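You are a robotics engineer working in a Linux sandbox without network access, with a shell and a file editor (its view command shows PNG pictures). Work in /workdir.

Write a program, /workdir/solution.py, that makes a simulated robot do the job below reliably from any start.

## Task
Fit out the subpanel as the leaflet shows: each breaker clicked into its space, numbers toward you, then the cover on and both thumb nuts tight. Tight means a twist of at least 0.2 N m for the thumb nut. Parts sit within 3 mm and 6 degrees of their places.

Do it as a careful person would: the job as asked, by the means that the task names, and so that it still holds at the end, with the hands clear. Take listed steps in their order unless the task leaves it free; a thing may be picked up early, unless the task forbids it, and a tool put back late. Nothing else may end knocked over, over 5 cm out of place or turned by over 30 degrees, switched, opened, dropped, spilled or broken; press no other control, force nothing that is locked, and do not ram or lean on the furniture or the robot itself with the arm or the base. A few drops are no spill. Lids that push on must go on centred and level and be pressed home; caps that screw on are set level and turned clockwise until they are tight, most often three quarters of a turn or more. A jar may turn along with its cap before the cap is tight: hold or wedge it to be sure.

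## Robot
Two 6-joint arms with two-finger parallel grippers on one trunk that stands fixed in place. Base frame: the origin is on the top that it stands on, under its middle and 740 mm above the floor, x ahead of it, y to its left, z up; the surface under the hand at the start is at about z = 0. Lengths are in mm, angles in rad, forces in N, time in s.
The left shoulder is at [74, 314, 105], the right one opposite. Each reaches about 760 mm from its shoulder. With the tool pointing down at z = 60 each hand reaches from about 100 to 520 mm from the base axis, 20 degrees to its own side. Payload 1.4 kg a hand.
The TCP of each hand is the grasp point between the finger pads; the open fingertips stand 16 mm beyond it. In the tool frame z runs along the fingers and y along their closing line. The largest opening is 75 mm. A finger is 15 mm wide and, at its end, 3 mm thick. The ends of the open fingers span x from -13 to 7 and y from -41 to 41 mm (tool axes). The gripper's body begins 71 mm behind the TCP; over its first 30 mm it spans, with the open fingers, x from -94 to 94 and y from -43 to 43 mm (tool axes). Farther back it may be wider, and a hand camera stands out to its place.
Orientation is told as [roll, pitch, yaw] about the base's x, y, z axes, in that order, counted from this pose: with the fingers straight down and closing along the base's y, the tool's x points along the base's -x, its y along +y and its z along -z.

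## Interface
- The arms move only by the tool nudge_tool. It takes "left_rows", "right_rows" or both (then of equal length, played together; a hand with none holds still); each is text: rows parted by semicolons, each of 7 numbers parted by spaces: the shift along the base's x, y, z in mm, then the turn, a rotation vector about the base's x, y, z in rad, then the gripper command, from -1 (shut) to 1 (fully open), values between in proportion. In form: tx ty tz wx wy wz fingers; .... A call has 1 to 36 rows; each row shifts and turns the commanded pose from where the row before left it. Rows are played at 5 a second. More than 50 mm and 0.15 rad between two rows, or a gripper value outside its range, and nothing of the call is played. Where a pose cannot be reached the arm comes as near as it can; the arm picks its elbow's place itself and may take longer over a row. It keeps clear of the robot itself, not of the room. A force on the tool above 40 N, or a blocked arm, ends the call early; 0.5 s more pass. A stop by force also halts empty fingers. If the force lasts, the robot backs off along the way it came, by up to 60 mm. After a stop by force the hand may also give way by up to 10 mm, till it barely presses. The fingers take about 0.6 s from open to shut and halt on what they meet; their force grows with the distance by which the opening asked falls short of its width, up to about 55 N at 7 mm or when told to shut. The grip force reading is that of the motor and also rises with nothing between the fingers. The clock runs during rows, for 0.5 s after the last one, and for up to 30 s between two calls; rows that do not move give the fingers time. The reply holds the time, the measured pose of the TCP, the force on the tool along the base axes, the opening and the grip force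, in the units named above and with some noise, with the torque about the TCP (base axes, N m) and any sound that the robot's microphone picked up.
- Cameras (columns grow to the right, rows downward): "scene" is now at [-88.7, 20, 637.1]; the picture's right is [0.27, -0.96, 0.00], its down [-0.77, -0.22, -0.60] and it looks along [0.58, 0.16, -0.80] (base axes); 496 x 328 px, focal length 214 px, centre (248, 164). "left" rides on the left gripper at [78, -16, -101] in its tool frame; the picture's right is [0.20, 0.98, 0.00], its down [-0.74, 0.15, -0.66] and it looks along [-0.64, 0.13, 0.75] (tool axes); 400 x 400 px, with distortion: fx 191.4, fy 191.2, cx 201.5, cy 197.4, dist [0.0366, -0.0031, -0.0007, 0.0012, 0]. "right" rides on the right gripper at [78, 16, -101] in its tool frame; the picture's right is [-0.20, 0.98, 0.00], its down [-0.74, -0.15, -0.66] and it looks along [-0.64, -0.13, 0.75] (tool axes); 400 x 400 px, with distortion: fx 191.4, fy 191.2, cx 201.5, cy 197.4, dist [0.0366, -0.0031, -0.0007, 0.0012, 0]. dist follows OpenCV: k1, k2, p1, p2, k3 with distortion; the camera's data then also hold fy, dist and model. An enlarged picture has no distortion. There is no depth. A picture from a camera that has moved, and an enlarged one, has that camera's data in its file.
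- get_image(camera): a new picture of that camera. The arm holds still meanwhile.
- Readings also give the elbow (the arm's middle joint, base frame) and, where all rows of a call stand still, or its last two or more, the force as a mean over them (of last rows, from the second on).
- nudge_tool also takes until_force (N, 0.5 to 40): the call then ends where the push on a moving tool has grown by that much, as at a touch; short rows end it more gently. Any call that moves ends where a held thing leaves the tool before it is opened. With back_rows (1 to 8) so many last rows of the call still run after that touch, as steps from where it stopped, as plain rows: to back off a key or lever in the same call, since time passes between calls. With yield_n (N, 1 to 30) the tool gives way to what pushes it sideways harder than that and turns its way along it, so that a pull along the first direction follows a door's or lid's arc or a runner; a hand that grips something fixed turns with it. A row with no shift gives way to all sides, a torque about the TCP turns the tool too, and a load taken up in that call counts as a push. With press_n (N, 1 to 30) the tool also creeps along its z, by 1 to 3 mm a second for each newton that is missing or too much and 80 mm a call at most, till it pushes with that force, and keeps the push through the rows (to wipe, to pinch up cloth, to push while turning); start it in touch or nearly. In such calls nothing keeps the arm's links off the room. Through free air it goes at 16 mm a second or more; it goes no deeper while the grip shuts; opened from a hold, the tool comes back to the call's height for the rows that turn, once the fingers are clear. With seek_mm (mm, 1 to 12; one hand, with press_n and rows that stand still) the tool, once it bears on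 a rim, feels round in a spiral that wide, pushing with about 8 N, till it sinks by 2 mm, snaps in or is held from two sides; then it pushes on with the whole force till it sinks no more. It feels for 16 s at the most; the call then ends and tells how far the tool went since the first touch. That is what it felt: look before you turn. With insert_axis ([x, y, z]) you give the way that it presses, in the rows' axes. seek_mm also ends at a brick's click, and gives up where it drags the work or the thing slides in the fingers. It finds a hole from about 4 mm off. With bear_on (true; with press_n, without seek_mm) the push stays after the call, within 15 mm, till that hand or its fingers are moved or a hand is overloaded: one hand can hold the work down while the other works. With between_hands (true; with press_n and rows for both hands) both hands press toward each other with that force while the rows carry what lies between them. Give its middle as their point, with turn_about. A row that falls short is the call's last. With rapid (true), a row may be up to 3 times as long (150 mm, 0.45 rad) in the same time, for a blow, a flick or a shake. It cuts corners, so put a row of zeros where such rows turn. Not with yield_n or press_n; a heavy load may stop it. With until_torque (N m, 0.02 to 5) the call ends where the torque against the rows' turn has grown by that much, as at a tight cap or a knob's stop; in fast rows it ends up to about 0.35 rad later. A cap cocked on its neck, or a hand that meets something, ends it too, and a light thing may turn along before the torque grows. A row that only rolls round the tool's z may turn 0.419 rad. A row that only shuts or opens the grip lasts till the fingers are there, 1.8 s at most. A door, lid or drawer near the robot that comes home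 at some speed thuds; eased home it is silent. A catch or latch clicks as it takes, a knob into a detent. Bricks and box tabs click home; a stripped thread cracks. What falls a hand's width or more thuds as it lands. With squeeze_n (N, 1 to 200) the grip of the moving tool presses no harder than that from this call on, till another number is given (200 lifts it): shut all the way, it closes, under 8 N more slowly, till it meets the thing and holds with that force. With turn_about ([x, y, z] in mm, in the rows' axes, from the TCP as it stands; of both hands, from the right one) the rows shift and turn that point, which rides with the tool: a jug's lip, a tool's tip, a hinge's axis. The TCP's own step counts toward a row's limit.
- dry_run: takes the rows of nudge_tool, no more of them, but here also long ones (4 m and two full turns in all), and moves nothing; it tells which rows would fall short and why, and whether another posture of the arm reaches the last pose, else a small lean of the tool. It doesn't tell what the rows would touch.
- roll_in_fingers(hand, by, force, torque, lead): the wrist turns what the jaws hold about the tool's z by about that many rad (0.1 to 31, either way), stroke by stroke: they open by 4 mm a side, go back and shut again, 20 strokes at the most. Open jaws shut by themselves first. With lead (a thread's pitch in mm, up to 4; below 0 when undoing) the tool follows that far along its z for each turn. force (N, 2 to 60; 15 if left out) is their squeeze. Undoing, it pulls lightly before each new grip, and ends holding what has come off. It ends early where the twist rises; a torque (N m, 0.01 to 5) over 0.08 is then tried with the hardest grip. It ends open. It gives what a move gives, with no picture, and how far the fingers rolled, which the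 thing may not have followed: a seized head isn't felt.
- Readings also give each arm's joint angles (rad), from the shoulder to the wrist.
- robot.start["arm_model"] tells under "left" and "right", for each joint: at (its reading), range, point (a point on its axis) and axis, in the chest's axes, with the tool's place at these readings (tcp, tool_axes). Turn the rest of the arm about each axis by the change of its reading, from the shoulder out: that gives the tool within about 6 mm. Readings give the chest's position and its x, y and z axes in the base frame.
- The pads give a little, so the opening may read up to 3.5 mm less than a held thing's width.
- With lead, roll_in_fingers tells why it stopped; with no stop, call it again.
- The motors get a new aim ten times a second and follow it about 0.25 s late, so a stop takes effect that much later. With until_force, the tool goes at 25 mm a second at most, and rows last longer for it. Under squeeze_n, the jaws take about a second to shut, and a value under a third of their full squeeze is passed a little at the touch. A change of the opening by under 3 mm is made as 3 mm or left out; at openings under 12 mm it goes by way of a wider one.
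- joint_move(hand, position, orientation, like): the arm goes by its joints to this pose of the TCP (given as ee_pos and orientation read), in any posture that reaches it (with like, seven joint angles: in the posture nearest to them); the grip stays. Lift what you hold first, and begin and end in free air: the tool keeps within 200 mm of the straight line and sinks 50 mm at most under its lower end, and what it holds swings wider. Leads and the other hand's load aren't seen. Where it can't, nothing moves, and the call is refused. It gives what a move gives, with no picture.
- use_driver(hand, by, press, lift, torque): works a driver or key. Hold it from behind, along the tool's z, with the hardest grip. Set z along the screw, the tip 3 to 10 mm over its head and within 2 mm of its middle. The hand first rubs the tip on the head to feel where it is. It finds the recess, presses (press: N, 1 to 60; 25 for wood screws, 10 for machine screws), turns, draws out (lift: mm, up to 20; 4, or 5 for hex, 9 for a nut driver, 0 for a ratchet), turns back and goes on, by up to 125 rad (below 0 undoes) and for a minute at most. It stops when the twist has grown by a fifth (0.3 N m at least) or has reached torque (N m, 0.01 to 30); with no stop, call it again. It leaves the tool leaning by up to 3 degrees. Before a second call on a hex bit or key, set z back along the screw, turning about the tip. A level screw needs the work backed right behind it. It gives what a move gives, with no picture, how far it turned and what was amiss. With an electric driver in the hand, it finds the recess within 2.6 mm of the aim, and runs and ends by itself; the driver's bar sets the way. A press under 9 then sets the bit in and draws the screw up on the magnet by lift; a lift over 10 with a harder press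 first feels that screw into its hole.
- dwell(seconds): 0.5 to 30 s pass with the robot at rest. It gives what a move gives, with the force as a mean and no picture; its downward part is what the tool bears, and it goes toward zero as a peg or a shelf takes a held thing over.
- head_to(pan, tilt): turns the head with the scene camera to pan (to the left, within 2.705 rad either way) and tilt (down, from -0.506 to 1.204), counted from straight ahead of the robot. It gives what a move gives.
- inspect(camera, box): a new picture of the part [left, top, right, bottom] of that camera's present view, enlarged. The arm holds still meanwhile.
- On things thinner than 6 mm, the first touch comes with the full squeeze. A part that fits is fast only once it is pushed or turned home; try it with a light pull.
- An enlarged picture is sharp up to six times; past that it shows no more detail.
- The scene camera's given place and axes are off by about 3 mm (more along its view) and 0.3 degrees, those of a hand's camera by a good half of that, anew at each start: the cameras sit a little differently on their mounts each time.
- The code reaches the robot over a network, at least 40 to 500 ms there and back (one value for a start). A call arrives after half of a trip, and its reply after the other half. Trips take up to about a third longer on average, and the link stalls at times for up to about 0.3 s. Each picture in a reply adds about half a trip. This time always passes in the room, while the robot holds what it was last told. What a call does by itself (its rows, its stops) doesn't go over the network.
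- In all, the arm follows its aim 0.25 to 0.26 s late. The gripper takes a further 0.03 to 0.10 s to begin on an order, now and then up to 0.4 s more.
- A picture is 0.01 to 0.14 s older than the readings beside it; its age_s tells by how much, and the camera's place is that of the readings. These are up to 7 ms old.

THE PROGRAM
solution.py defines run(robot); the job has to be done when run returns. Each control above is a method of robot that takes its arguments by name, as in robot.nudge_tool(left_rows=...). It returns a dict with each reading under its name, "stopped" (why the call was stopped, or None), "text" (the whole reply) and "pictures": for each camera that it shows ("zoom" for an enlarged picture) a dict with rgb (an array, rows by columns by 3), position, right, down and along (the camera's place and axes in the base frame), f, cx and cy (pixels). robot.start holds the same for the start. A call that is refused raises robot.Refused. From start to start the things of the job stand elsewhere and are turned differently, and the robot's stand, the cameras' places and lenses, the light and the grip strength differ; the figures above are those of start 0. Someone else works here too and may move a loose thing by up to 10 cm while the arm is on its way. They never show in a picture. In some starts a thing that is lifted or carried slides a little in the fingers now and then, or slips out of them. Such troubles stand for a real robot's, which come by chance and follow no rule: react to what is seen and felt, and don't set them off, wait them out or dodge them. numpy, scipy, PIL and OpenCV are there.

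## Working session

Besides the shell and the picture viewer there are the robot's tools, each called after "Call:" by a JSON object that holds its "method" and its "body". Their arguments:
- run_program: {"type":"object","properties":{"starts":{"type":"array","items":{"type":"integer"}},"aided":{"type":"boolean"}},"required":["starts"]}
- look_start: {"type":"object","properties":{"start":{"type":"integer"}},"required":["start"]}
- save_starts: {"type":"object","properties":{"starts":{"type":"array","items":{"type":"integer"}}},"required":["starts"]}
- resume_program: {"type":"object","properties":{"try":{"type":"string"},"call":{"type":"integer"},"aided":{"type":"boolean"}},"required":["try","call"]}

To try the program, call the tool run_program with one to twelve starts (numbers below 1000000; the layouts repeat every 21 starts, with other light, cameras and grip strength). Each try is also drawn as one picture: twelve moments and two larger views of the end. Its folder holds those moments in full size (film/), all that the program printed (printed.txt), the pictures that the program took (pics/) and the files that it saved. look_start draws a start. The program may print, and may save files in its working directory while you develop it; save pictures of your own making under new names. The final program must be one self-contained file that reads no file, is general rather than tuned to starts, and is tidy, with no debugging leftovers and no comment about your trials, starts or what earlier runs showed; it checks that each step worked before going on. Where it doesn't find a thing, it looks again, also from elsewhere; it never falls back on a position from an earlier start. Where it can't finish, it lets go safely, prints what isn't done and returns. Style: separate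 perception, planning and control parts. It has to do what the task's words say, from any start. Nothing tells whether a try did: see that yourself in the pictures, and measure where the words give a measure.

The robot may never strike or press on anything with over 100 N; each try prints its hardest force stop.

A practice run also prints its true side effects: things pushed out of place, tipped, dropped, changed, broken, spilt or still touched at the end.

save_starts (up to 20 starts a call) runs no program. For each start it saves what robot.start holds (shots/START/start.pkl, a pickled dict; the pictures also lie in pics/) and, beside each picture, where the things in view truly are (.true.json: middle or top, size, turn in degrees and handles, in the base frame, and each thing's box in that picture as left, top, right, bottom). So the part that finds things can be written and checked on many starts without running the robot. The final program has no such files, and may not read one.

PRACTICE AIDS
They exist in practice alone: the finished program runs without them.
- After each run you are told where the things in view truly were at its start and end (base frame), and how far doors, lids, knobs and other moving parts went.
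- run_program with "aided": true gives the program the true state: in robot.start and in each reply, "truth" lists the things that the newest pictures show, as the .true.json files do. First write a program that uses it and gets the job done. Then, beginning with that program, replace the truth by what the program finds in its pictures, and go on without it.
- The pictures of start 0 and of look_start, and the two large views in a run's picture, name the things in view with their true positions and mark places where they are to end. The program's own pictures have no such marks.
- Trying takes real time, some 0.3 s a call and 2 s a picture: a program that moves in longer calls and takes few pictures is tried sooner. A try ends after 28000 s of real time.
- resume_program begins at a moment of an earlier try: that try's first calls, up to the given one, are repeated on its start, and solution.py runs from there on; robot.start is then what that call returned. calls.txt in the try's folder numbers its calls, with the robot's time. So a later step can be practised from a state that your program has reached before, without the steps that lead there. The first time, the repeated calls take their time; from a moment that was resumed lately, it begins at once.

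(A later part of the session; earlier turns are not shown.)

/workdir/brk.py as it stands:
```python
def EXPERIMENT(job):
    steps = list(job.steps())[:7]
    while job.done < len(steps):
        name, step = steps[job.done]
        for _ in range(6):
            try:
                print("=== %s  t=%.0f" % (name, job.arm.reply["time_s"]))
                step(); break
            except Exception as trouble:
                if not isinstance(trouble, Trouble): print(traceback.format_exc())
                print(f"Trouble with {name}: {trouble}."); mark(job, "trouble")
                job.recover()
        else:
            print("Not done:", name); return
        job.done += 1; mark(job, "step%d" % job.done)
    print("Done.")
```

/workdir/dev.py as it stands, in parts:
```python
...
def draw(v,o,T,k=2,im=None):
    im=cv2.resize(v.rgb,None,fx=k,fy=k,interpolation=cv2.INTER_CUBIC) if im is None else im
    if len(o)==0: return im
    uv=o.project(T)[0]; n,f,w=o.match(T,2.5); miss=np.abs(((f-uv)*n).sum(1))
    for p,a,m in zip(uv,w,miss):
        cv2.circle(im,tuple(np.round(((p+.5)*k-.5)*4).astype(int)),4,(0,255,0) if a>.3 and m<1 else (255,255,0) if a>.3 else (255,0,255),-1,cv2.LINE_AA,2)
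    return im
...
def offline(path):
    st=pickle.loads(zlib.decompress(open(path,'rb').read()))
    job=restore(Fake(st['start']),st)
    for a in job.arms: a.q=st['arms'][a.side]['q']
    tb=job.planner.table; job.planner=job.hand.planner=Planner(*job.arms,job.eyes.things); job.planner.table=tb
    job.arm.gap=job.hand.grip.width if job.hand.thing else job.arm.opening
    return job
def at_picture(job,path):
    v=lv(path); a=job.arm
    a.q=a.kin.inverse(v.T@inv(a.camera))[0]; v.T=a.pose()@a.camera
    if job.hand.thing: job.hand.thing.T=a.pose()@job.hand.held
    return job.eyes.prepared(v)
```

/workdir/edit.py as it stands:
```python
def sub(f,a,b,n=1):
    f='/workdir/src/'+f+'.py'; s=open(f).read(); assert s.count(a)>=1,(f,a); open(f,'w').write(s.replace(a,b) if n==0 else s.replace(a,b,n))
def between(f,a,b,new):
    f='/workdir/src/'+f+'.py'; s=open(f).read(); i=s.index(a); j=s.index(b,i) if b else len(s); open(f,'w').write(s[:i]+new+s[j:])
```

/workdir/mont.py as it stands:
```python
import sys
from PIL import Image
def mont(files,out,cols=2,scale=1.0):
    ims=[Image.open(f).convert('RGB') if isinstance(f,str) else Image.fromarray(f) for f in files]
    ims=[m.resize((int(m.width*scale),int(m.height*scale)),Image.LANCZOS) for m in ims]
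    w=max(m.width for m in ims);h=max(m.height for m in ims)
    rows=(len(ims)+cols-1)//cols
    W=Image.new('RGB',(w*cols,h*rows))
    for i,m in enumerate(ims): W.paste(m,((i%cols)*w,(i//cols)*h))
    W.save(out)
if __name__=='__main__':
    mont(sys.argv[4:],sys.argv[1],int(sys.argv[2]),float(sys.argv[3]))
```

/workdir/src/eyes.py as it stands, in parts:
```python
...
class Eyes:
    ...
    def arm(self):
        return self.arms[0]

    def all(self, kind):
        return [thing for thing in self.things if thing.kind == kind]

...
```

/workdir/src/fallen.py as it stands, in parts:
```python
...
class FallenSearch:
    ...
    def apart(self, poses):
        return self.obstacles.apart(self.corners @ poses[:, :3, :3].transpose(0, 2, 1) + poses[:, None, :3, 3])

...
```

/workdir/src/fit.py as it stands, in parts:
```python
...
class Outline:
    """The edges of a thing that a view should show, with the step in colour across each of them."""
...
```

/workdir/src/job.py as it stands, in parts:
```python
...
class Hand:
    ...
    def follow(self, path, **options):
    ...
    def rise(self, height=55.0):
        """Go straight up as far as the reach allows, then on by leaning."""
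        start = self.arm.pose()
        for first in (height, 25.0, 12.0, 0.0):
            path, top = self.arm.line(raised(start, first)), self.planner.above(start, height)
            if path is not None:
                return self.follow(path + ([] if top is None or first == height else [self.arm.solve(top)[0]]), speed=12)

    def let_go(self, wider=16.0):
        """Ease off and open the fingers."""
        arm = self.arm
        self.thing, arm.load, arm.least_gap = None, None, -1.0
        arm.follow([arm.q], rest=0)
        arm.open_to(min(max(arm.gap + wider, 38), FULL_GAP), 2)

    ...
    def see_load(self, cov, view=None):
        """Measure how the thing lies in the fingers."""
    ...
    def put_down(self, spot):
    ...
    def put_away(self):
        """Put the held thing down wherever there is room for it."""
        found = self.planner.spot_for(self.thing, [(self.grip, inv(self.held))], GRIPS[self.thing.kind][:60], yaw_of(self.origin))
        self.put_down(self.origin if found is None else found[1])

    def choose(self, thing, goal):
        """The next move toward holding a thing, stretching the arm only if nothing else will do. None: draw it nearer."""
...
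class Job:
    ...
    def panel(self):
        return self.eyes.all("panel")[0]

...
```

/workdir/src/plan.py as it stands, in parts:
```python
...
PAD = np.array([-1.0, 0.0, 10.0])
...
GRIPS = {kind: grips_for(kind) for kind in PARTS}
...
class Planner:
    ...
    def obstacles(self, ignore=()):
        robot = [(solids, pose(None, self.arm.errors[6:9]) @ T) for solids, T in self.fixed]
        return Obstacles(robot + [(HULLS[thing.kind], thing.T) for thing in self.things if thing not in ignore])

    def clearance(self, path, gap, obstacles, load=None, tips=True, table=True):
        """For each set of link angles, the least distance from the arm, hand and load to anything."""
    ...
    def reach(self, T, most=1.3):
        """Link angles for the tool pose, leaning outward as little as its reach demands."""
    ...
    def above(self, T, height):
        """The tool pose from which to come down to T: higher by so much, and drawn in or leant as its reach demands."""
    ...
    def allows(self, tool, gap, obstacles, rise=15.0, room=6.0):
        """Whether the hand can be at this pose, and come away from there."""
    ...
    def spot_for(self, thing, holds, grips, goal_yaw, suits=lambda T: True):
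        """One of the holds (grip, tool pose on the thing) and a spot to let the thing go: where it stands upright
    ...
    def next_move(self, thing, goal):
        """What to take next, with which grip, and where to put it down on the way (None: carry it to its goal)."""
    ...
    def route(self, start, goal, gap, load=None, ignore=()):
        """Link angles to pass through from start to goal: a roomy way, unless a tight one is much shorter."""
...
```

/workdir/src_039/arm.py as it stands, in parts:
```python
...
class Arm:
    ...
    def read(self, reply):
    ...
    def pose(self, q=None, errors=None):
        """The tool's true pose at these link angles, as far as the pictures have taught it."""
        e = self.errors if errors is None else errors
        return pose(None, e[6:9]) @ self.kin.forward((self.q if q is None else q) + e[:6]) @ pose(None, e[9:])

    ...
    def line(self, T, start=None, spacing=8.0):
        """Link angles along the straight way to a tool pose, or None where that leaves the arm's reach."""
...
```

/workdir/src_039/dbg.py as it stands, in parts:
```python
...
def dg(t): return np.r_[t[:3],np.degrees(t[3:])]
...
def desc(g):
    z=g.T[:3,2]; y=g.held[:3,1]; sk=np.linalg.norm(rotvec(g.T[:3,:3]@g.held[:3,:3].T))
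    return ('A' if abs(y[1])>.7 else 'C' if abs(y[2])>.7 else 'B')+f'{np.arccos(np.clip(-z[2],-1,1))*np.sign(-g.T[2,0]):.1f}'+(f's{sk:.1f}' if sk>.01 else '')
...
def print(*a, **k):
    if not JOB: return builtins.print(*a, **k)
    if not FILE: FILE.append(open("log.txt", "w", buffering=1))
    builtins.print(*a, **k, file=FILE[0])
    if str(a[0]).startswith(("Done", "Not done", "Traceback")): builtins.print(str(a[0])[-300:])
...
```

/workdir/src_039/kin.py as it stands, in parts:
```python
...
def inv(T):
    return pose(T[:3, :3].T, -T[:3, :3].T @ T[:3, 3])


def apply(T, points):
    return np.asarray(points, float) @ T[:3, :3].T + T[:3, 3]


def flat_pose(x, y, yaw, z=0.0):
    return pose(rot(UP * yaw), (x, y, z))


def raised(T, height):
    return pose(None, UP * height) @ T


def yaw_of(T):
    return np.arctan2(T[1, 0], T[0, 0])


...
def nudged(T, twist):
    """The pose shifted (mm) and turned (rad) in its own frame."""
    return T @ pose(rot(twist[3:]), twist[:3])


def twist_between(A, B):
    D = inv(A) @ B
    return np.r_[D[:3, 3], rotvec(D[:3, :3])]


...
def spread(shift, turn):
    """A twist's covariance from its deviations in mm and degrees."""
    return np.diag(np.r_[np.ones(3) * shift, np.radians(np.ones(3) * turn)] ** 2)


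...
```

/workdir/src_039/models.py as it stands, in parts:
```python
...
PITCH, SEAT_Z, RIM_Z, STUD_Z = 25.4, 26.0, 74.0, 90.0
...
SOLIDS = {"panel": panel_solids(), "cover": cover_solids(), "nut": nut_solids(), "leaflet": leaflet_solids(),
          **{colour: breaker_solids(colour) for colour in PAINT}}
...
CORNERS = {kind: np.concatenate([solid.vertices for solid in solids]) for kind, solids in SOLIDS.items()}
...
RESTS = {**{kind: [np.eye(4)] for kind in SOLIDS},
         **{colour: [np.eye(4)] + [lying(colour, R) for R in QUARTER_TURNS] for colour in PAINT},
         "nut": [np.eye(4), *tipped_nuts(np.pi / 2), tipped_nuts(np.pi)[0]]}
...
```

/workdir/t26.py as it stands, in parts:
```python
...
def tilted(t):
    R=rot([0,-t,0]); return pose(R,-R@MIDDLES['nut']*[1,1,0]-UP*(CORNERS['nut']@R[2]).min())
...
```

Call:
{"method": "run_program", "body": {"starts": [85,88,90,89,87,109,111,106,103,132], "aided": true}}

```text
start 85: the program ran to its end; ended at 530 s after 348 calls; force stops 0; side effects: none; picture: runs/040_start85/film.png
truly, at the start (base frame, mm): kitchen subpanel middle [355.0, 185.0, 45.0], turned -143.0 degrees; panel cover middle [787.0, 239.0, 11.0], turned -122.0 degrees; green double breaker middle [127.0, -37.0, 36.0], turned -148.0 degrees; red breaker middle [505.0, 353.0, 36.0], turned -114.0 degrees; blue breaker middle [115.0, -188.0, 36.0], turned -120.0 degrees; white breaker middle [615.0, 371.0, 36.0], turned -114.0 degrees; red breaker middle [224.0, -10.0, 36.0], turned -126.0 degrees; yellow breaker middle [712.0, 479.0, 36.0], turned -146.0 degrees; blue breaker middle [589.0, 506.0, 36.0], turned -101.0 degrees; thumb nut middle [416.0, -17.0, 8.0], turned -156.0 degrees; thumb nut middle [232.0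, -123.0, 8.0], turned -167.0 degrees; subpanel leaflet middle [570.0, -126.0, 133.0], turned -123.0 degrees
truly, at the end (base frame, mm): kitchen subpanel middle [355.0, 185.0, 45.0], turned -143.0 degrees; panel cover middle [787.0, 239.0, 11.0], turned -122.0 degrees; green double breaker middle [415.0, 231.0, 62.0], turned -142.0 degrees; red breaker middle [324.0, 162.0, 62.0], turned -142.0 degrees; blue breaker middle [365.0, 193.0, 62.0], turned -142.0 degrees; white breaker middle [345.0, 177.0, 62.0], turned -142.0 degrees; red breaker middle [385.0, 208.0, 62.0], turned -142.0 degrees; yellow breaker middle [304.0, 146.0, 62.0], turned -142.0 degrees; blue breaker middle [589.0, 506.0, 36.0], turned -101.0 degrees; thumb nut middle [416.0, -17.0, 8.0], turned -156.0 degrees; thumb nut middle [232.0, -123.0, 8.0], turned -167.0 degrees; subpanel leaflet middle [570.0, -126.0, 133.0], turned -123.0 degrees
Done.

start 88: the program ran to its end; ended at 628 s after 361 calls; force stops 0; side effects: none; picture: runs/040_start88/film.png
truly, at the start (base frame, mm): kitchen subpanel middle [415.0, 193.0, 45.0], turned -126.0 degrees; panel cover middle [820.0, 261.0, 11.0], turned -136.0 degrees; green double breaker middle [133.0, 127.0, 36.0], turned -170.0 degrees; red breaker middle [634.0, 339.0, 36.0], turned -143.0 degrees; blue breaker middle [110.0, 14.0, 36.0], turned -127.0 degrees; white breaker middle [530.0, 449.0, 36.0], turned -120.0 degrees; red breaker middle [231.0, 34.0, 36.0], turned -114.0 degrees; yellow breaker middle [792.0, 513.0, 36.0], turned -132.0 degrees; blue breaker middle [648.0, 431.0, 36.0], turned -124.0 degrees; thumb nut middle [279.0, -18.0, 8.0], turned -144.0 degrees; thumb nut middle [189.0,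 -22.0, 8.0], turned -141.0 degrees; subpanel leaflet middle [594.0, -65.0, 133.0], turned -155.0 degrees
truly, at the end (base frame, mm): kitchen subpanel middle [415.0, 193.0, 45.0], turned -126.0 degrees; panel cover middle [820.0, 261.0, 11.0], turned -136.0 degrees; green double breaker middle [460.0, 255.0, 62.0], turned -127.0 degrees; red breaker middle [392.0, 163.0, 62.0], turned -127.0 degrees; blue breaker middle [423.0, 204.0, 62.0], turned -128.0 degrees; white breaker middle [407.0, 183.0, 62.0], turned -127.0 degrees; red breaker middle [437.0, 224.0, 62.0], turned -127.0 degrees; yellow breaker middle [801.0, 475.0, 36.0], turned -92.0 degrees; blue breaker middle [559.0, 392.0, 36.0], turned -129.0 degrees; thumb nut middle [279.0, -18.0, 8.0], turned -144.0 degrees; thumb nut middle [189.0, -22.0, 8.0], turned -141.0 degrees
Not done:

start 90: the program ran to its end; ended at 475 s after 322 calls; force stops 0; side effects: none; picture: runs/040_start90/film.png
truly, at the start (base frame, mm): kitchen subpanel middle [438.0, 165.0, 45.0], turned -137.0 degrees; panel cover middle [817.0, 321.0, 11.0], turned -140.0 degrees; green double breaker middle [94.0, 44.0, 36.0], turned -141.0 degrees; red breaker middle [570.0, 363.0, 36.0], turned -139.0 degrees; blue breaker middle [122.0, -64.0, 36.0], turned -124.0 degrees; white breaker middle [472.0, 463.0, 36.0], turned -157.0 degrees; red breaker middle [179.0, 109.0, 36.0], turned -108.0 degrees; yellow breaker middle [740.0, 546.0, 36.0], turned -119.0 degrees; blue breaker middle [638.0, 457.0, 36.0], turned -149.0 degrees; thumb nut middle [300.0, 17.0, 8.0], turned -118.0 degrees; thumb nut middle [296.0, -67.0, 8.0], turned -137.0 degrees; subpanel leaflet middle [558.0, -124.0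, 133.0], turned -124.0 degrees
truly, at the end (base frame, mm): kitchen subpanel middle [438.0, 165.0, 45.0], turned -137.0 degrees; panel cover middle [817.0, 321.0, 11.0], turned -140.0 degrees; green double breaker middle [494.0, 217.0, 62.0], turned -137.0 degrees; red breaker middle [410.0, 139.0, 62.0], turned -137.0 degrees; blue breaker middle [447.0, 174.0, 62.0], turned -138.0 degrees; white breaker middle [429.0, 157.0, 62.0], turned -137.0 degrees; red breaker middle [466.0, 191.0, 62.0], turned -137.0 degrees; yellow breaker middle [391.0, 122.0, 62.0], turned -137.0 degrees; blue breaker middle [638.0, 457.0, 36.0], turned -149.0 degrees; thumb nut middle [300.0, 17.0, 8.0], turned -118.0 degrees; thumb nut middle [296.0, -67.0, 8.0], turned -137.0 degrees; subpanel leaflet middle [558.0, -124.0, 133.0], turned -124.0 degrees
Done.

start 89: the program ran to its end; ended at 550 s after 343 calls; force stops 0; side effects: none; picture: runs/040_start89/film.png
truly, at the start (base frame, mm): kitchen subpanel middle [412.0, 151.0, 45.0], turned -146.0 degrees; panel cover middle [747.0, 291.0, 11.0], turned -133.0 degrees; green double breaker middle [149.0, 93.0, 36.0], turned -136.0 degrees; red breaker middle [472.0, 413.0, 36.0], turned -137.0 degrees; blue breaker middle [132.0, 8.0, 36.0], turned -119.0 degrees; white breaker middle [564.0, 364.0, 36.0], turned -111.0 degrees; red breaker middle [247.0, 23.0, 36.0], turned -144.0 degrees; yellow breaker middle [646.0, 538.0, 36.0], turned -93.0 degrees; blue breaker middle [548.0, 492.0, 36.0], turned -160.0 degrees; thumb nut middle [433.0, -93.0, 8.0], turned -125.0 degrees; thumb nut middle [217.0, -63.0, 8.0], turned -164.0 degrees; subpanel leaflet middle [572.0, -143.0, 133.0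], turned -136.0 degrees
truly, at the end (base frame, mm): kitchen subpanel middle [412.0, 151.0, 45.0], turned -146.0 degrees; panel cover middle [747.0, 291.0, 11.0], turned -133.0 degrees; green double breaker middle [475.0, 193.0, 62.0], turned -147.0 degrees; red breaker middle [380.0, 129.0, 62.0], turned -147.0 degrees; blue breaker middle [423.0, 158.0, 62.0], turned -146.0 degrees; white breaker middle [402.0, 144.0, 62.0], turned -146.0 degrees; red breaker middle [444.0, 172.0, 62.0], turned -147.0 degrees; yellow breaker middle [359.0, 115.0, 62.0], turned -147.0 degrees; thumb nut middle [433.0, -93.0, 8.0], turned -125.0 degrees; thumb nut middle [217.0, -63.0, 8.0], turned -164.0 degrees; subpanel leaflet middle [572.0, -143.0, 133.0], turned -136.0 degrees
Done.

start 87: the program ran to its end; ended at 644 s after 412 calls; force stops 0; side effects: none; picture: runs/040_start87/film.png
truly, at the start (base frame, mm): kitchen subpanel middle [387.0, 176.0, 45.0], turned -134.0 degrees; panel cover middle [768.0, 300.0, 11.0], turned -147.0 degrees; green double breaker middle [139.0, -22.0, 36.0], turned -102.0 degrees; red breaker middle [460.0, 398.0, 36.0], turned -115.0 degrees; blue breaker middle [118.0, -188.0, 36.0], turned -166.0 degrees; white breaker middle [544.0, 341.0, 36.0], turned -114.0 degrees; red breaker middle [162.0, 100.0, 36.0], turned -138.0 degrees; yellow breaker middle [697.0, 540.0, 36.0], turned -130.0 degrees; blue breaker middle [556.0, 422.0, 36.0], turned -129.0 degrees; thumb nut middle [435.0, -98.0, 8.0], turned -147.0 degrees; thumb nut middle [334.0, -69.0, 8.0], turned -133.0 degrees; subpanel leaflet middle [587.0, -182.0, 133.0], turned -134.0 degrees
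truly, at the end (base frame, mm): kitchen subpanel middle [387.0, 176.0, 45.0], turned -134.0 degrees; panel cover middle [768.0, 300.0, 11.0], turned -147.0 degrees; green double breaker middle [440.0, 231.0, 62.0], turned -134.0 degrees; red breaker middle [360.0, 149.0, 62.0], turned -135.0 degrees; blue breaker middle [396.0, 185.0, 62.0], turned -134.0 degrees; white breaker middle [378.0, 167.0, 62.0], turned -135.0 degrees; red breaker middle [413.0, 204.0, 62.0], turned -135.0 degrees; yellow breaker middle [342.0, 131.0, 62.0], turned -134.0 degrees; blue breaker middle [556.0, 422.0, 36.0], turned -129.0 degrees; thumb nut middle [435.0, -98.0, 8.0], turned -147.0 degrees; thumb nut middle [334.0, -69.0, 8.0], turned -133.0 degrees; subpanel leaflet middle [587.0, -182.0, 133.0], turned -134.0 degrees
Done.

start 109: the program ran to its end; ended at 625 s after 388 calls; force stops 0; side effects: none; picture: runs/040_start109/film.png
truly, at the start (base frame, mm): kitchen subpanel middle [415.0, 193.0, 45.0], turned -126.0 degrees; panel cover middle [820.0, 261.0, 11.0], turned -136.0 degrees; green double breaker middle [133.0, 127.0, 36.0], turned -170.0 degrees; red breaker middle [634.0, 339.0, 36.0], turned -143.0 degrees; blue breaker middle [110.0, 14.0, 36.0], turned -127.0 degrees; white breaker middle [530.0, 449.0, 36.0], turned -120.0 degrees; red breaker middle [231.0, 34.0, 36.0], turned -114.0 degrees; yellow breaker middle [792.0, 513.0, 36.0], turned -132.0 degrees; blue breaker middle [648.0, 431.0, 36.0], turned -124.0 degrees; thumb nut middle [279.0, -18.0, 8.0], turned -144.0 degrees; thumb nut middle [189.0, -22.0, 8.0], turned -141.0 degrees; subpanel leaflet middle [594.0, -65.0, 133.0], turned -155.0 degrees
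truly, at the end (base frame, mm): kitchen subpanel middle [415.0, 193.0, 45.0], turned -126.0 degrees; panel cover middle [820.0, 261.0, 11.0], turned -136.0 degrees; green double breaker middle [460.0, 255.0, 62.0], turned -127.0 degrees; red breaker middle [392.0, 163.0, 62.0], turned -126.0 degrees; blue breaker middle [422.0, 204.0, 62.0], turned -126.0 degrees; white breaker middle [407.0, 183.0, 62.0], turned -126.0 degrees; red breaker middle [437.0, 224.0, 62.0], turned -126.0 degrees; yellow breaker middle [377.0, 142.0, 62.0], turned -126.0 degrees; thumb nut middle [279.0, -18.0, 8.0], turned -144.0 degrees; thumb nut middle [189.0, -22.0, 8.0], turned -141.0 degrees; subpanel leaflet middle [594.0, -65.0, 133.0], turned -155.0 degrees
Done.

start 111: the program ran to its end; ended at 632 s after 361 calls; force stops 0; side effects: none; picture: runs/040_start111/film.png
truly, at the start (base frame, mm): kitchen subpanel middle [438.0, 165.0, 45.0], turned -137.0 degrees; panel cover middle [817.0, 321.0, 11.0], turned -140.0 degrees; green double breaker middle [94.0, 44.0, 36.0], turned -141.0 degrees; red breaker middle [570.0, 363.0, 36.0], turned -139.0 degrees; blue breaker middle [122.0, -64.0, 36.0], turned -124.0 degrees; white breaker middle [472.0, 463.0, 36.0], turned -157.0 degrees; red breaker middle [179.0, 109.0, 36.0], turned -108.0 degrees; yellow breaker middle [740.0, 546.0, 36.0], turned -119.0 degrees; blue breaker middle [638.0, 457.0, 36.0], turned -149.0 degrees; thumb nut middle [300.0, 17.0, 8.0], turned -118.0 degrees; thumb nut middle [296.0, -67.0, 8.0], turned -137.0 degrees; subpanel leaflet middle [558.0, -124.0, 133.0], turned -124.0 degrees
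truly, at the end (base frame, mm): kitchen subpanel middle [438.0, 165.0, 45.0], turned -137.0 degrees; panel cover middle [817.0, 321.0, 11.0], turned -140.0 degrees; green double breaker middle [494.0, 217.0, 62.0], turned -138.0 degrees; red breaker middle [410.0, 139.0, 62.0], turned -137.0 degrees; blue breaker middle [447.0, 174.0, 62.0], turned -137.0 degrees; white breaker middle [429.0, 157.0, 62.0], turned -137.0 degrees; red breaker middle [466.0, 191.0, 62.0], turned -137.0 degrees; yellow breaker middle [391.0, 122.0, 62.0], turned -138.0 degrees; blue breaker middle [638.0, 457.0, 36.0], turned -149.0 degrees; thumb nut middle [300.0, 17.0, 8.0], turned -118.0 degrees; thumb nut middle [296.0, -67.0, 8.0], turned -137.0 degrees; subpanel leaflet middle [558.0, -124.0, 133.0], turned -124.0 degrees
Done.

start 106: the program ran to its end; ended at 514 s after 336 calls; force stops 0; side effects: none; picture: runs/040_start106/film.png
truly, at the start (base frame, mm): kitchen subpanel middle [355.0, 185.0, 45.0], turned -143.0 degrees; panel cover middle [787.0, 239.0, 11.0], turned -122.0 degrees; green double breaker middle [127.0, -37.0, 36.0], turned -148.0 degrees; red breaker middle [505.0, 353.0, 36.0], turned -114.0 degrees; blue breaker middle [115.0, -188.0, 36.0], turned -120.0 degrees; white breaker middle [615.0, 371.0, 36.0], turned -114.0 degrees; red breaker middle [224.0, -10.0, 36.0], turned -126.0 degrees; yellow breaker middle [712.0, 479.0, 36.0], turned -146.0 degrees; blue breaker middle [589.0, 506.0, 36.0], turned -101.0 degrees; thumb nut middle [416.0, -17.0, 8.0], turned -156.0 degrees; thumb nut middle [232.0, -123.0, 8.0], turned -167.0 degrees; subpanel leaflet middle [570.0, -126.0, 133.0], turned -123.0 degrees
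truly, at the end (base frame, mm): kitchen subpanel middle [355.0, 185.0, 45.0], turned -143.0 degrees; panel cover middle [787.0, 239.0, 11.0], turned -122.0 degrees; green double breaker middle [415.0, 231.0, 62.0], turned -143.0 degrees; red breaker middle [324.0, 162.0, 62.0], turned -142.0 degrees; blue breaker middle [365.0, 192.0, 62.0], turned -141.0 degrees; white breaker middle [345.0, 177.0, 62.0], turned -142.0 degrees; red breaker middle [385.0, 208.0, 62.0], turned -143.0 degrees; yellow breaker middle [304.0, 146.0, 62.0], turned -143.0 degrees; blue breaker middle [589.0, 506.0, 36.0], turned -101.0 degrees; thumb nut middle [416.0, -17.0, 8.0], turned -156.0 degrees; thumb nut middle [232.0, -123.0, 8.0], turned -167.0 degrees; subpanel leaflet middle [570.0, -126.0, 133.0], turned -123.0 degrees
Done.

start 103: the program ran to its end; ended at 504 s after 320 calls; force stops 0; side effects: none; picture: runs/040_start103/film.png
truly, at the start (base frame, mm): kitchen subpanel middle [396.0, 217.0, 45.0], turned -136.0 degrees; panel cover middle [826.0, 289.0, 11.0], turned -131.0 degrees; green double breaker middle [162.0, 46.0, 36.0], turned -138.0 degrees; red breaker middle [623.0, 339.0, 36.0], turned -102.0 degrees; blue breaker middle [119.0, -16.0, 36.0], turned -159.0 degrees; white breaker middle [478.0, 423.0, 36.0], turned -105.0 degrees; red breaker middle [254.0, 61.0, 36.0], turned -116.0 degrees; yellow breaker middle [713.0, 528.0, 36.0], turned -137.0 degrees; blue breaker middle [684.0, 466.0, 36.0], turned -145.0 degrees; thumb nut middle [360.0, -67.0, 8.0], turned -113.0 degrees; thumb nut middle [321.0, 13.0, 8.0], turned -130.0 degrees; subpanel leaflet middle [617.0, -93.0, 133.0], turned -121.0 degrees
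truly, at the end (base frame, mm): kitchen subpanel middle [396.0, 217.0, 45.0], turned -136.0 degrees; panel cover middle [826.0, 289.0, 11.0], turned -131.0 degrees; green double breaker middle [451.0, 270.0, 62.0], turned -137.0 degrees; red breaker middle [368.0, 191.0, 62.0], turned -137.0 degrees; blue breaker middle [405.0, 226.0, 62.0], turned -137.0 degrees; white breaker middle [387.0, 209.0, 62.0], turned -136.0 degrees; red breaker middle [423.0, 244.0, 62.0], turned -137.0 degrees; yellow breaker middle [350.0, 173.0, 62.0], turned -136.0 degrees; blue breaker middle [392.0, 505.0, 36.0], turned -137.0 degrees; thumb nut middle [360.0, -67.0, 8.0], turned -113.0 degrees; thumb nut middle [321.0, 13.0, 8.0], turned -130.0 degrees; subpanel leaflet middle [617.0, -93.0, 133.0], turned -121.0 degrees
Done.

start 132: the program ran to its end; ended at 552 s after 300 calls; force stops 0; side effects: none; picture: runs/040_start132/film.png
truly, at the start (base frame, mm): kitchen subpanel middle [438.0, 165.0, 45.0], turned -137.0 degrees; panel cover middle [817.0, 321.0, 11.0], turned -140.0 degrees; green double breaker middle [94.0, 44.0, 36.0], turned -141.0 degrees; red breaker middle [570.0, 363.0, 36.0], turned -139.0 degrees; blue breaker middle [122.0, -64.0, 36.0], turned -124.0 degrees; white breaker middle [472.0, 463.0, 36.0], turned -157.0 degrees; red breaker middle [179.0, 109.0, 36.0], turned -108.0 degrees; yellow breaker middle [740.0, 546.0, 36.0], turned -119.0 degrees; blue breaker middle [638.0, 457.0, 36.0], turned -149.0 degrees; thumb nut middle [300.0, 17.0, 8.0], turned -118.0 degrees; thumb nut middle [296.0, -67.0, 8.0], turned -137.0 degrees; subpanel leaflet middle [558.0, -124.0, 133.0], turned -124.0 degrees
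truly, at the end (base frame, mm): kitchen subpanel middle [438.0, 165.0, 45.0], turned -137.0 degrees; panel cover middle [817.0, 321.0, 11.0], turned -140.0 degrees; green double breaker middle [494.0, 217.0, 62.0], turned -137.0 degrees; red breaker middle [410.0, 139.0, 62.0], turned -137.0 degrees; blue breaker middle [447.0, 174.0, 62.0], turned -137.0 degrees; white breaker middle [429.0, 157.0, 62.0], turned -137.0 degrees; red breaker middle [466.0, 191.0, 62.0], turned -137.0 degrees; yellow breaker middle [391.0, 122.0, 62.0], turned -138.0 degrees; blue breaker middle [638.0, 457.0, 36.0], turned -149.0 degrees; thumb nut middle [300.0, 17.0, 8.0], turned -118.0 degrees; thumb nut middle [296.0, -67.0, 8.0], turned -137.0 degrees; subpanel leaflet middle [558.0, -124.0, 133.0], turned -124.0 degrees
Done.
```

```bash
cd /workdir; for s in 90 111 132; do echo "#### $s"; sed -n '/=== the yellow/,$p' runs/040_start$s/log.txt | grep -v "^panel\|aligned\|press\|turned\|down\|^in hand\|snap" | cut -c1-170 | head -22; done; for s in 85 87 89 106 103 109; do echo "## $s"; grep "Trouble\|NOWAY\|REPLY.*stop\|REPLY.*reach" runs/040_start$s/log.txt | cut -c1-230; done
```

```text
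#### 90
=== the yellow breaker in space 7  t=386
move yellow B1.1s0.7 [416. 450.   0.] 
look yellow 0.77 0.62 189 True [-0.2  1.8  1.7  0.1  0.3 -2. ]
   true [([740.0, 546.0, 36.0], -119.0, 0)] seen [751.4 545.2  37.2] -120
move yellow B1.1s0.7 [416. 450.   0.] 
grasp yellow [2.5 0.5 7.1] [-3.3 -2.   1.4]
  q [-23.8  60.3  41.5  10.4  77.6  -3.2] bend 27.733475406089852
lifted 23.8 [-5.6 -1.6 -2.7] lag [  0.7 -16.5 -12.6   3.2   5.7  -5.7]
  via [array([731., 550., 190.]), array([390., 465.,  80.])]
move yellow A0.2 None 
look yellow 0.9 0.89 404 True [-1.3  1.9 -2.5 -0.2  0.3 -0.1]
   true [([410.0, 448.0, 36.0], -119.0, 0)] seen [419.2 451.   33. ] -120
move yellow A0.2 None 
grasp yellow [-0.4  0.2 -1.3] [-0.7  0.9  1.9]
  q [-24.7  21.1  82.4  65.2  95.6  37.9] bend 68.64605901615055
lifted 43.4 [-0.9 -0.3 -4.2] lag [  9.7 -24.3 -15.1   7.5   9.    7.8]
  off [-1.   0.6  0.7] [ 0.2 -0.2 -0.2]
  via [array([416., 445., 143.]), array([386., 111., 270.]), array([386., 111., 180.])]
  via [array([386., 111., 160.]), array([386., 111., 120.])]
  off [-1.   0.8  0.8] [-0.  -0.1 -0.3]
Done.
#### 111
=== the yellow breaker in space 7  t=506
move yellow B1.1s0.7 [416. 450.   0.] 
look yellow 0.78 0.6 232 True [ 4.5  4.1  0.5 -0.1  0.2 -1.5]
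   true [([740.0, 546.0, 36.0], -119.0, 0)] seen [748.2 542.   36. ] -120
move yellow B1.1s0.7 [416. 450.   0.] 
grasp yellow [1.4 0.6 6.4] [-4.  -1.   1.4]
  q [-23.4  63.4  34.7  17.1  77.9  -3.6] bend 20.961761406085476
lifted 23.9 [-11.3  -5.1  -2.1] lag [  4.   20.1 -17.6  10.2  -0.1  -8.6]
  via [array([663., 520., 246.]), array([393., 476., 116.]), array([393., 477.,  76.])]
move yellow A0.2 None 
look yellow 0.86 0.82 428 True [-0.8 -1.1 -2.   0.1  0.2 -3.2]
   true [([411.0, 450.0, 36.0], -140.0, 0)] seen [416.8 450.   33.5] -141
move yellow A0.2 None 
grasp yellow [1.7 0.2 2.1] [ 0.6 -0.3  2.8]
  q [-24.4  21.2  83.1  62.8  92.4  17.5] bend 69.38026140608547
lifted 43.4 [ 0.   0.  -3.9] lag [  1.1 -31.6  -9.8   7.4   6.3  -4.6]
  off [ 1.7 -1.  -2.3] [-0.2 -0.   0.3]
  via [array([412., 447., 141.]), array([378., 110., 267.]), array([378., 110., 177.])]
  off [ 2.2 -0.9  4.4] [-0.6 -2.3  0. ]
Done.
#### 132
=== the yellow breaker in space 7  t=440
move blue A0.7 [416. 422.   0.] 
look blue 0.74 0.67 353 True [ 1.8  0.4 -1.4 -0.1 -0.2 -0.7]
   true [([447.0, 174.0, 62.0], -137.0, 0), ([638.0, 457.0, 36.0], -149.0, 0)] seen [637.7 450.3  34.1] -149
move yellow B1.1s0.5 [416. 450.   0.] 
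look yellow 0.73 0.41 252 True [-1.4  1.  -0.1 -0.2  0.2 -1.5]
   true [([740.0, 546.0, 36.0], -119.0, 0)] seen [742.  539.9  35.4] -119
move yellow B1.1s0.7 [416. 450.   0.] 
grasp yellow [-0.4  0.1 -5. ] [-0.7  0.5  2.3]
  q [-23.3  60.7  39.7  11.1  78.   -2.2] bend 25.902792319502723
lifted 23.7 [-11.1  -4.7  -2.3] lag [ 2.8 22.5 -3.6  3.   2.3  5. ]
  via [array([724., 541., 200.]), array([399., 472., 127.]), array([399., 472.,  87.])]
move yellow A0.2 None 
look yellow 0.88 0.85 401 True [-1.1  4.6 -2.9 -0.   0.1 -0.5]
   true [([423.0, 453.0, 36.0], -137.0, 0)] seen [423.5 445.6  32.6] -138
move yellow A0.2 None 
grasp yellow [-0.3 -0.2 -2.1] [5.9 2.7 2.1]
  q [-24.   24.7  78.3  64.6  92.7  20.6] bend 64.51230877862402
lifted 43.5 [ 0.1  0.6 -3.7] lag [  5.6 -30.4  -8.9   5.2  -8.3  -4.3]
  off [-0.3 -0.8  0.5] [-0.3  0.4  0.1]
  via [array([354., 416., 193.]), array([378., 104., 220.]), array([378., 104., 180.])]
  off [-0.3 -0.7  0.6] [-0.5  0.2  0.2]
## 85
   REPLY {'left hand out of reach, approached as far as the arm can': "row 2 (row 2: the arm would meet the robot's body; short by 3.0 mm and 0.017 rad)"}
Trouble with the blue breaker in space 4: the arm was stopped.
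   REPLY {'stopped': 'stopped in row 9 (left hand): the held thing left the tool'}
Trouble with the blue breaker in space 4: it slipped out of the fingers.
## 87
   REPLY {'stopped': 'stopped in row 1 (left hand): the held thing left the tool'}
Trouble with the green breaker in space 1: it slipped out of the fingers.
   REPLY {'left hand out of reach, approached as far as the arm can': "row 4 (row 4: the arm would meet the robot's body; short by 6.0 mm and 0.0 rad)"}
Trouble with the blue breaker in space 4: the arm was stopped.
   REPLY {'left hand out of reach, approached as far as the arm can': "row 2 (row 2: the arm would meet the robot's body; short by 3.0 mm and 0.0 rad)"}
Trouble with the blue breaker in space 4: the arm was stopped.
   REPLY {'left hand out of reach, approached as far as the arm can': "row 3 (row 3: the arm would meet the robot's body; short by 8.0 mm and 0.0 rad)"}
Trouble with the blue breaker in space 4: the arm was stopped.
   REPLY {'left hand out of reach, approached as far as the arm can': "row 4 (row 4: the arm would meet the robot's body; short by 7.0 mm and 0.0 rad)"}
Trouble with the blue breaker in space 4: the arm was stopped.
   REPLY {'stopped': 'stopped in row 5 (left hand): the held thing left the tool'}
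Trouble with the red breaker in space 6: it slipped out of the fingers.
## 89
   REPLY {'stopped': 'stopped in row 9 (left hand): the held thing left the tool'}
Trouble with the blue breaker in space 4: it slipped out of the fingers.
## 106
   REPLY {'left hand out of reach, approached as far as the arm can': "row 1 (row 1: the arm would meet the robot's body; short by 3.0 mm and 0.017 rad)"}
Trouble with the blue breaker in space 4: the arm was stopped.
## 103
## 109
Trouble with the yellow breaker in space 7: the yellow isn't where it was swept to.
```

```bash
cd /workdir && for s in 88 109; do echo "#### $s"; sed -n '/=== the yellow/,$p' runs/040_start$s/log.txt | grep  "^move\|sweep\|laid\|swept\|true\|Trouble\|grasp" | cut -c1-170 | head -24; done
```

```text
#### 88
move blue B0.9 [556. 394.   0.] !
   true [([423.0, 204.0, 62.0], -128.0, 0), ([648.0, 431.0, 36.0], -124.0, 0)] seen [647.  429.9  34.1] -124
move blue B0.9 [556. 394.   0.] !
grasp blue [1.3 1.2 2.7] [7.4 4.5 1. ]
   true [([792.0, 513.0, 36.0], -132.0, 0)] seen [789.9 517.4  35.8] -132
sweep yellow [767.5 571.4  41.6] [ 90.5  37.1 -20.9] [752.3 486.6  41.6] [0.  0.  0.3] 0.03
  laid [-0.1  0.6  2.7] [0.8 0.9 1.4]
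  swept [ 1.2  3.5 -6.5] [ 9.8  5.8 -2.5] [794.3 473.2   0. ]
   true [([801.0, 475.0, 36.0], -92.0, 0)] seen [799.7 478.5  34.5] -92
Trouble with the yellow breaker in space 7: the yellow is out of reach.
   true [([801.0, 475.0, 36.0], -92.0, 0)] seen [803.2 479.7  35.8] -92
Trouble with the yellow breaker in space 7: the yellow is out of reach.
   true [([801.0, 475.0, 36.0], -92.0, 0)] seen [803.1 479.   35.4] 88
Trouble with the yellow breaker in space 7: the yellow is out of reach.
   true [([801.0, 475.0, 36.0], -92.0, 0)] seen [802.8 479.1  35.2] -92
Trouble with the yellow breaker in space 7: the yellow is out of reach.
   true [([801.0, 475.0, 36.0], -92.0, 0)] seen [803.5 478.2  35.3] -92
Trouble with the yellow breaker in space 7: the yellow is out of reach.
   true [([801.0, 475.0, 36.0], -92.0, 0)] seen [803.1 479.   35.2] 88
Trouble with the yellow breaker in space 7: the yellow is out of reach.
#### 109
move blue A0.9 [360. 534.   0.] 
   true [([422.0, 204.0, 62.0], -126.0, 0), ([648.0, 431.0, 36.0], -124.0, 0)] seen [652.1 427.7  35.3] -124
move blue A0.9 [360. 534.   0.] 
grasp blue [-0.9 -0.7 -0.5] [9.6 0.  2.8]
   true [([792.0, 513.0, 36.0], -132.0, 0)] seen [794.8 510.6  32.3] -132
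sweep yellow [767.6 562.7  33.6] [ 90.2  36.  -23.8] [755.1 486.5  33.6] [ 0.   0.  -3.2] 0.3
  laid [-0.1  0.5  3.7] [-9.3 -4.5  2.9]
  swept [ 0.2  4.5 -3.5] [ 9.6  5.4 -2.9] [800.8 470.4   0. ]
   true [([799.0, 477.0, 36.0], -91.0, 0)] seen [802.7 474.2  34.9] -91
   true [([799.0, 477.0, 36.0], -91.0, 0)] seen [802.1 472.3  36.6] -91
sweep yellow [807.9 439.8  36.4] [ 94.9   2.7 -31.5] [762.3 548.9  36.4] [0.  0.  1.4] 0.03
  laid [-0.1  0.   4.7] [-7.5 -0.7  1.7]
  swept [ 1.  -3.6 -8.2] [12.2  3.2 -2. ] [749.3 561.1   0. ]
   true [([765.0, 569.0, 36.0], -69.0, 0)] seen [769.1 563.6  36.6] 111
   true [([765.0, 569.0, 36.0], -69.0, 0)] seen [769.4 561.4  37.1] 111
sweep yellow [783.6 528.6  42.9] [ 94.7  24.5 -20.9] [737.9 591.   42.9] [0.  0.  1.6] 0.3
  laid [-0.2 -0.9  4.8] [-13.4  -3.5   2.2]
  swept [ 1.9 -1.   5.7] [-8.4 -1.5  1.7] [724.6 605.1   0. ]
   true [([727.0, 609.0, 36.0], -52.0, 0)] seen [730.8 602.9  36.2] 128
   true [([727.0, 609.0, 36.0], -52.0, 0)] seen [730.1 604.2  35.4] 128
sweep yellow [724.9 645.2  36.7] [ 88.4  40.2 -23.8] [716.4 462.7  36.7] [ 0.   0.  -0.1] 0.3
  laid [-0.7 -0.5 -3. ] [-10.6  -7.1   1.5]
  swept [-0.9  0.1 -7.6] [ 7.1  3.5 -1.8] [698.6 449.2   0. ]
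   true [([745.0, 477.0, 36.0], -29.0, 0)] seen [709.  461.   37.4] 70
```

```bash
cd /workdir && python3 mont.py m.png 3 1.0 runs/039_start90/pics/297_zoom.png runs/039_start90/pics/298_left.png runs/039_start90/pics/310_zoom.png && ls runs/040_start88/state* runs/040_start90/state* runs/040_start87/state* | xargs -n1 basename | tr '\n' ' '; sed -n '/=== the blue/,/=== the white/p' runs/040_start87/log.txt | grep "^move\|Trouble\|grasp\|REPLY.*reach" | cut -c1-100;  sed -n '/=== the blue/,/=== the white/p' runs/040_start85/log.txt | grep "^move\|Trouble\|grasp\|REPLY.*reach\|lifted\|true" | cut -c1-130
```

```text
state_move_134.pkl state_move_138.pkl state_move_142.pkl state_move_146.pkl state_move_151.pkl state_move_155.pkl state_move_160.pkl state_move_164.pkl state_move_169.pkl state_move_172.pkl state_move_18.pkl state_move_188.pkl state_move_192.pkl state_move_21.pkl state_move_34.pkl state_move_357.pkl state_move_361.pkl state_move_364.pkl state_move_38.pkl state_move_383.pkl state_move_387.pkl state_move_66.pkl state_move_70.pkl state_seek_287.pkl state_seek_64.pkl state_step1_18.pkl state_step2_98.pkl state_step3_134.pkl state_step4_229.pkl state_step5_262.pkl state_step6_357.pkl state_step7_412.pkl state_trouble_141.pkl state_trouble_150.pkl state_trouble_159.pkl state_trouble_168.pkl state_trouble_276.pkl state_trouble_53.pkl state_move_102.pkl state_move_118.pkl state_move_122.pkl state_move_18.pkl state_move_21.pkl state_move_258.pkl state_move_262.pkl state_move_94.pkl state_move_98.pkl state_seek_306.pkl state_seek_319.pkl state_seek_332.pkl state_seek_345.pkl state_seek_358.pkl state_step1_18.pkl state_step2_55.pkl state_step3_94.pkl state_step4_147.pkl state_step5_189.pkl state_step6_258.pkl state_trouble_293.pkl state_trouble_308.pkl state_trouble_321.pkl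 state_trouble_334.pkl state_trouble_347.pkl state_trouble_360.pkl state_move_150.pkl state_move_154.pkl state_move_18.pkl state_move_21.pkl state_move_267.pkl state_move_271.pkl state_move_289.pkl state_move_293.pkl state_move_39.pkl state_move_43.pkl state_step1_18.pkl state_step2_116.pkl state_step3_150.pkl state_step4_187.pkl state_step5_221.pkl state_step6_267.pkl state_step7_322.pkl move blue B1.0s0.2 [192. -54.   0.] 
move blue B0.9s0.2 [192. -54.   0.] 
   REPLY {'left hand out of reach, approached as far as the arm can': "row 4 (row 4: the arm would m
Trouble with the blue breaker in space 4: the arm was stopped.
move blue B0.7 [192. -54.   0.] 
move blue B0.7 [192. -54.   0.] 
   REPLY {'left hand out of reach, approached as far as the arm can': "row 2 (row 2: the arm would m
Trouble with the blue breaker in space 4: the arm was stopped.
move blue B1.0s0.2 [192. -54.   0.] 
move blue B1.0s0.2 [192. -54.   0.] 
   REPLY {'left hand out of reach, approached as far as the arm can': "row 3 (row 3: the arm would m
Trouble with the blue breaker in space 4: the arm was stopped.
move blue B0.9s0.5 [192. -54.   0.] 
move blue B0.8s0.5 [192. -54.   0.] 
   REPLY {'left hand out of reach, approached as far as the arm can': "row 4 (row 4: the arm would m
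Trouble with the blue breaker in space 4: the arm was stopped.
move blue A0.8s0.2 [136. -82.   0.] 
move blue A0.7s0.2 [136. -82.   0.] 
grasp blue [ 0.5  0.3 -3.7] [-0.1  2.1  4.8]
move blue A-0.0 None 
move blue A-0.0 None 
grasp blue [ 0.6 -0.8 -0.2] [ 0.1 -0.4  1.9]
move blue A0.9 [136. -82.   0.] 
   true [([115.0, -188.0, 36.0], -120.0, 0), ([589.0, 506.0, 36.0], -101.0, 0)] seen [ 110.2 -196.3   46.9] -119
move blue A0.8 [136. -82.   0.] 
   REPLY {'left hand out of reach, approached as far as the arm can': "row 2 (row 2: the arm would meet the robot's body; short by
Trouble with the blue breaker in space 4: the arm was stopped.
move blue A1.0 [136. -82.   0.] 
   true [([115.0, -188.0, 36.0], -120.0, 0), ([589.0, 506.0, 36.0], -101.0, 0)] seen [ 112.  -194.3   46.4] -120
move blue A1.0 [136. -82.   0.] 
grasp blue [-0.3  0.8 -3.5] [ 0.2 -0.8  2.2]
lifted 43.4 [-1.  -1.1 -4.1] lag [ -2.5 -26.3 -12.5   4.5  -2.8  12.5]
Trouble with the blue breaker in space 4: it slipped out of the fingers.
   true [([119.0, -98.0, 36.0], -133.0, 0), ([589.0, 506.0, 36.0], -101.0, 0)] seen [ 119.5 -106.3   41.8] -133
move blue A0.2 [136. -82.   0.] 
   true [([119.0, -98.0, 36.0], -133.0, 0), ([589.0, 506.0, 36.0], -101.0, 0)] seen [ 113.9 -104.2   42.2] -133
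move blue A0.2 [136. -82.   0.] 
grasp blue [ 0.1 -0.7 -0.9] [ 1.1 -6.4  1.7]
lifted 43.4 [ 0.6  6.6 -4.2] lag [  8.2  17.  -19.2  11.   -5.2  -5.4]
move blue A-0.0 None 
   true [([141.0, -77.0, 36.0], -143.0, 0), ([589.0, 506.0, 36.0], -101.0, 0)] seen [144.4 -78.3  39.5] -143
move blue A0.1 None 
grasp blue [ 0.1 -0.5 -0.8] [ 0.6 -0.3  3.7]
lifted 43.4 [ 0.6  0.1 -2.6] lag [  9.  -28.1  -5.6   5.    9.4   7.9]
```

View /workdir/m.png

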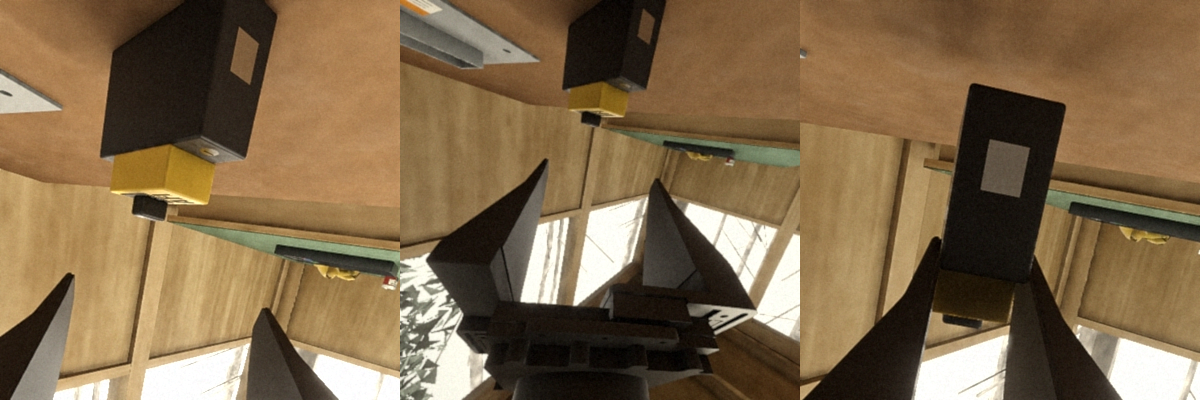

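```bash
cd /workdir && cat > t30.py <<'EOF'
exec(open('dev.py').read())
job=offline('runs/040_start90/state_move_271.pkl'); h=job.hand; P=job.planner; a=job.arm
y=job.eyes.all('yellow')[0]; goal=job.panel.T@pose(None,(2.5*PITCH,0,SEAT_Z))
item,grip,spot=h.choose(y,goal); print(desc(grip),spot[:3,3],np.degrees(yaw_of(spot)), apply(grip.held,PAD))
h.thing,h.grip,h.held,h.origin=y,grip,inv(grip.held),y.T; a.gap=24; a.opening=0
v=at_picture(job,'runs/039_start90/pics/310_zoom.png'); print('q',a.q*57.3, y.T[:3,3])
h.see_load(spread(3,[4,4,12]),v); print('slid',dg(twist_between(grip.held,inv(h.held))))
o=Outline(v,SOLIDS['yellow'],y.T,v.robot); Image.fromarray(draw(v,o,y.T,1.5)).save('m.png')
print('allows',P.allows(spot@inv(h.held),grip.opening,P.obstacles([y])))
T=P.above(spot@inv(h.held),25); print('above',T is not None)
f=P.spot_for(y,[(grip,inv(h.held))],GRIPS['yellow'][:60],yaw_of(h.origin)); print('spot',f and f[1][:3,3])
for s in [spot]+([f[1]] if f else [])+[h.origin]:
    T=P.above(s@inv(h.held),25); g=None if T is None else P.reach(T)
    print(s[:3,3],T is not None,g is not None, g is not None and P.route(a.q,g,24,('yellow',h.held),[y]) is not None)
print('clear',P.clearance(a.q,24,P.obstacles([y]),('yellow',h.held)))
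EOF
python3 t30.py
```

```text
B1.1s0.7 [416. 450.   0.] -137.85606749770963 [  0.  -12.   55.6]
q [-23.5  59.9  45.5   9.2  77.5  -2.5] [744.7 546.3  17.5]
in hand 0.49 0.46 66 [ 0.1 -5.1  9.  -6.1  0.4  6.4]
slid [ 9.9  2.6  4.7  6.  -6.1  2.3]
allows False
above False
spot None
[416. 450.   0.] False False False
[751.4 545.2   0. ] False False False
clear [11.2]
```

```bash
cd /workdir && python3 - <<'EOF'
from edit import sub, between
between("job", "    def put_away(self):", "    def choose(", '''    def put_away(self, wish=None):
        """Put the held thing down at the spot wished for, or else wherever there is room for it.
        If it has slid in the fingers so that the arm can't set it level, it is set down a little tilted."""
        planner, thing, grip = self.planner, self.thing, self.grip
        slid, spot = twist_between(self.held, inv(grip.held)), self.origin
        for share in (0.0, 0.5, 1.0):
            tool = inv(nudged(self.held, share * slid))
            if wish is not None and planner.allows(wish @ tool, grip.opening, planner.obstacles([thing])):
                found = grip, wish
            else:
                found = planner.spot_for(thing, [(grip, tool)], GRIPS[thing.kind][:60], yaw_of(self.origin))
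            if found is not None:
                spot = found[1] @ tool @ self.held
                break
        print("  put away", share, found is not None, spot[:3, 3], dg(slid))  #D
        self.put_down(spot if found is None else raised(spot, -apply(spot, CORNERS[thing.kind])[:, 2].min()))

''')
between("job", "            spot, looked = back if spot is None else spot, None", "        return False\n\n\nclass Job", '''            self.put_away(back if spot is None else spot)
            looked = None
''')
sub("job", "                if attempt == 0:\n", "                if attempt == 0 and self.arm.pose()[2, 3] < 200:\n")
between("job", '''        if hand.thing is not None:
            with suppress(Trouble):''', "        hand.let_go()\n        hand.rise(90)", '''        if hand.thing is not None:
            ways = (self.arm.line(raised(self.arm.pose(), -down)) for down in np.arange(hand.thing.T[2, 3], 0, -10))
            with suppress(Trouble):
                hand.follow(next(filter(None, ways), None), speed=5, until_force=10)
''')
EOF
cat >> t30.py <<'EOF'
def pd(s):
    T=P.above(s@inv(h.held),25); print('put_down',s[:3,3],np.degrees(np.arccos(s[2,2])),T is not None and P.route(a.q,P.reach(T),24,('yellow',h.held),[y]) is not None)
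h.put_down=pd
h.put_away(spot); h.put_away()
EOF
python3 t30.py | tail -4
cat > t31.py <<'EOF'
exec(open('dev.py').read())
import time
job=offline(sorted(glob.glob('runs/040_start85/state_step7*'))[0]); h=job.hand; P=job.planner; a=job.arm
b=[t for t in job.eyes.all('blue') if not t.fitted][0]; goal=job.panel.T@pose(None,(3.5*PITCH,0,SEAT_Z))
rng=np.random.default_rng(1)
for n in range(14):
    xy=np.array([125,-188])+rng.normal(size=2)*[18,18] if n>1 else np.array([133,-195]); yaw=rng.uniform(-3.14,3.14) if n>1 else np.radians(-73)
    b.T=flat_pose(*xy,yaw)@RESTS['blue'][1+n%2]; b.fallen=True; b.failed=[]
    if P.obstacles([b]).apart(apply(b.T,CORNERS['blue'])).min()<0: continue
    t=time.time(); ob=P.obstacles([b])
    picks=list(P.picks(b,ob)); m=P.next_move(b,goal)
    print(xy.round(),round(np.degrees(yaw)),n%2,len(picks),m and (m[0].kind,desc(m[1]),m[2][:3,3]),'%.1f'%(time.time()-t))
EOF
python3 t31.py
```

```text
  put away 1.0 True [412.5 453.7   9. ] [ 0.6  6.  -8.4  6.1 -0.4 -6.4]
put_down [412.5 453.7   4.2] 6.096106829461986 True
  put away 1.0 True [411.5 452.5   9. ] [ 0.6  6.  -8.4  6.1 -0.4 -6.4]
put_down [411.5 452.5   4.2] 6.096106829461986 True
[ 123. -150.] 44 0 27 ('blue', 'A1.0', array([136., -82.,   0.])) 0.9
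[ 118. -151.] 150 1 12 ('blue', 'C-1.6', array([ 136. , -117.5,   12. ])) 0.9
```

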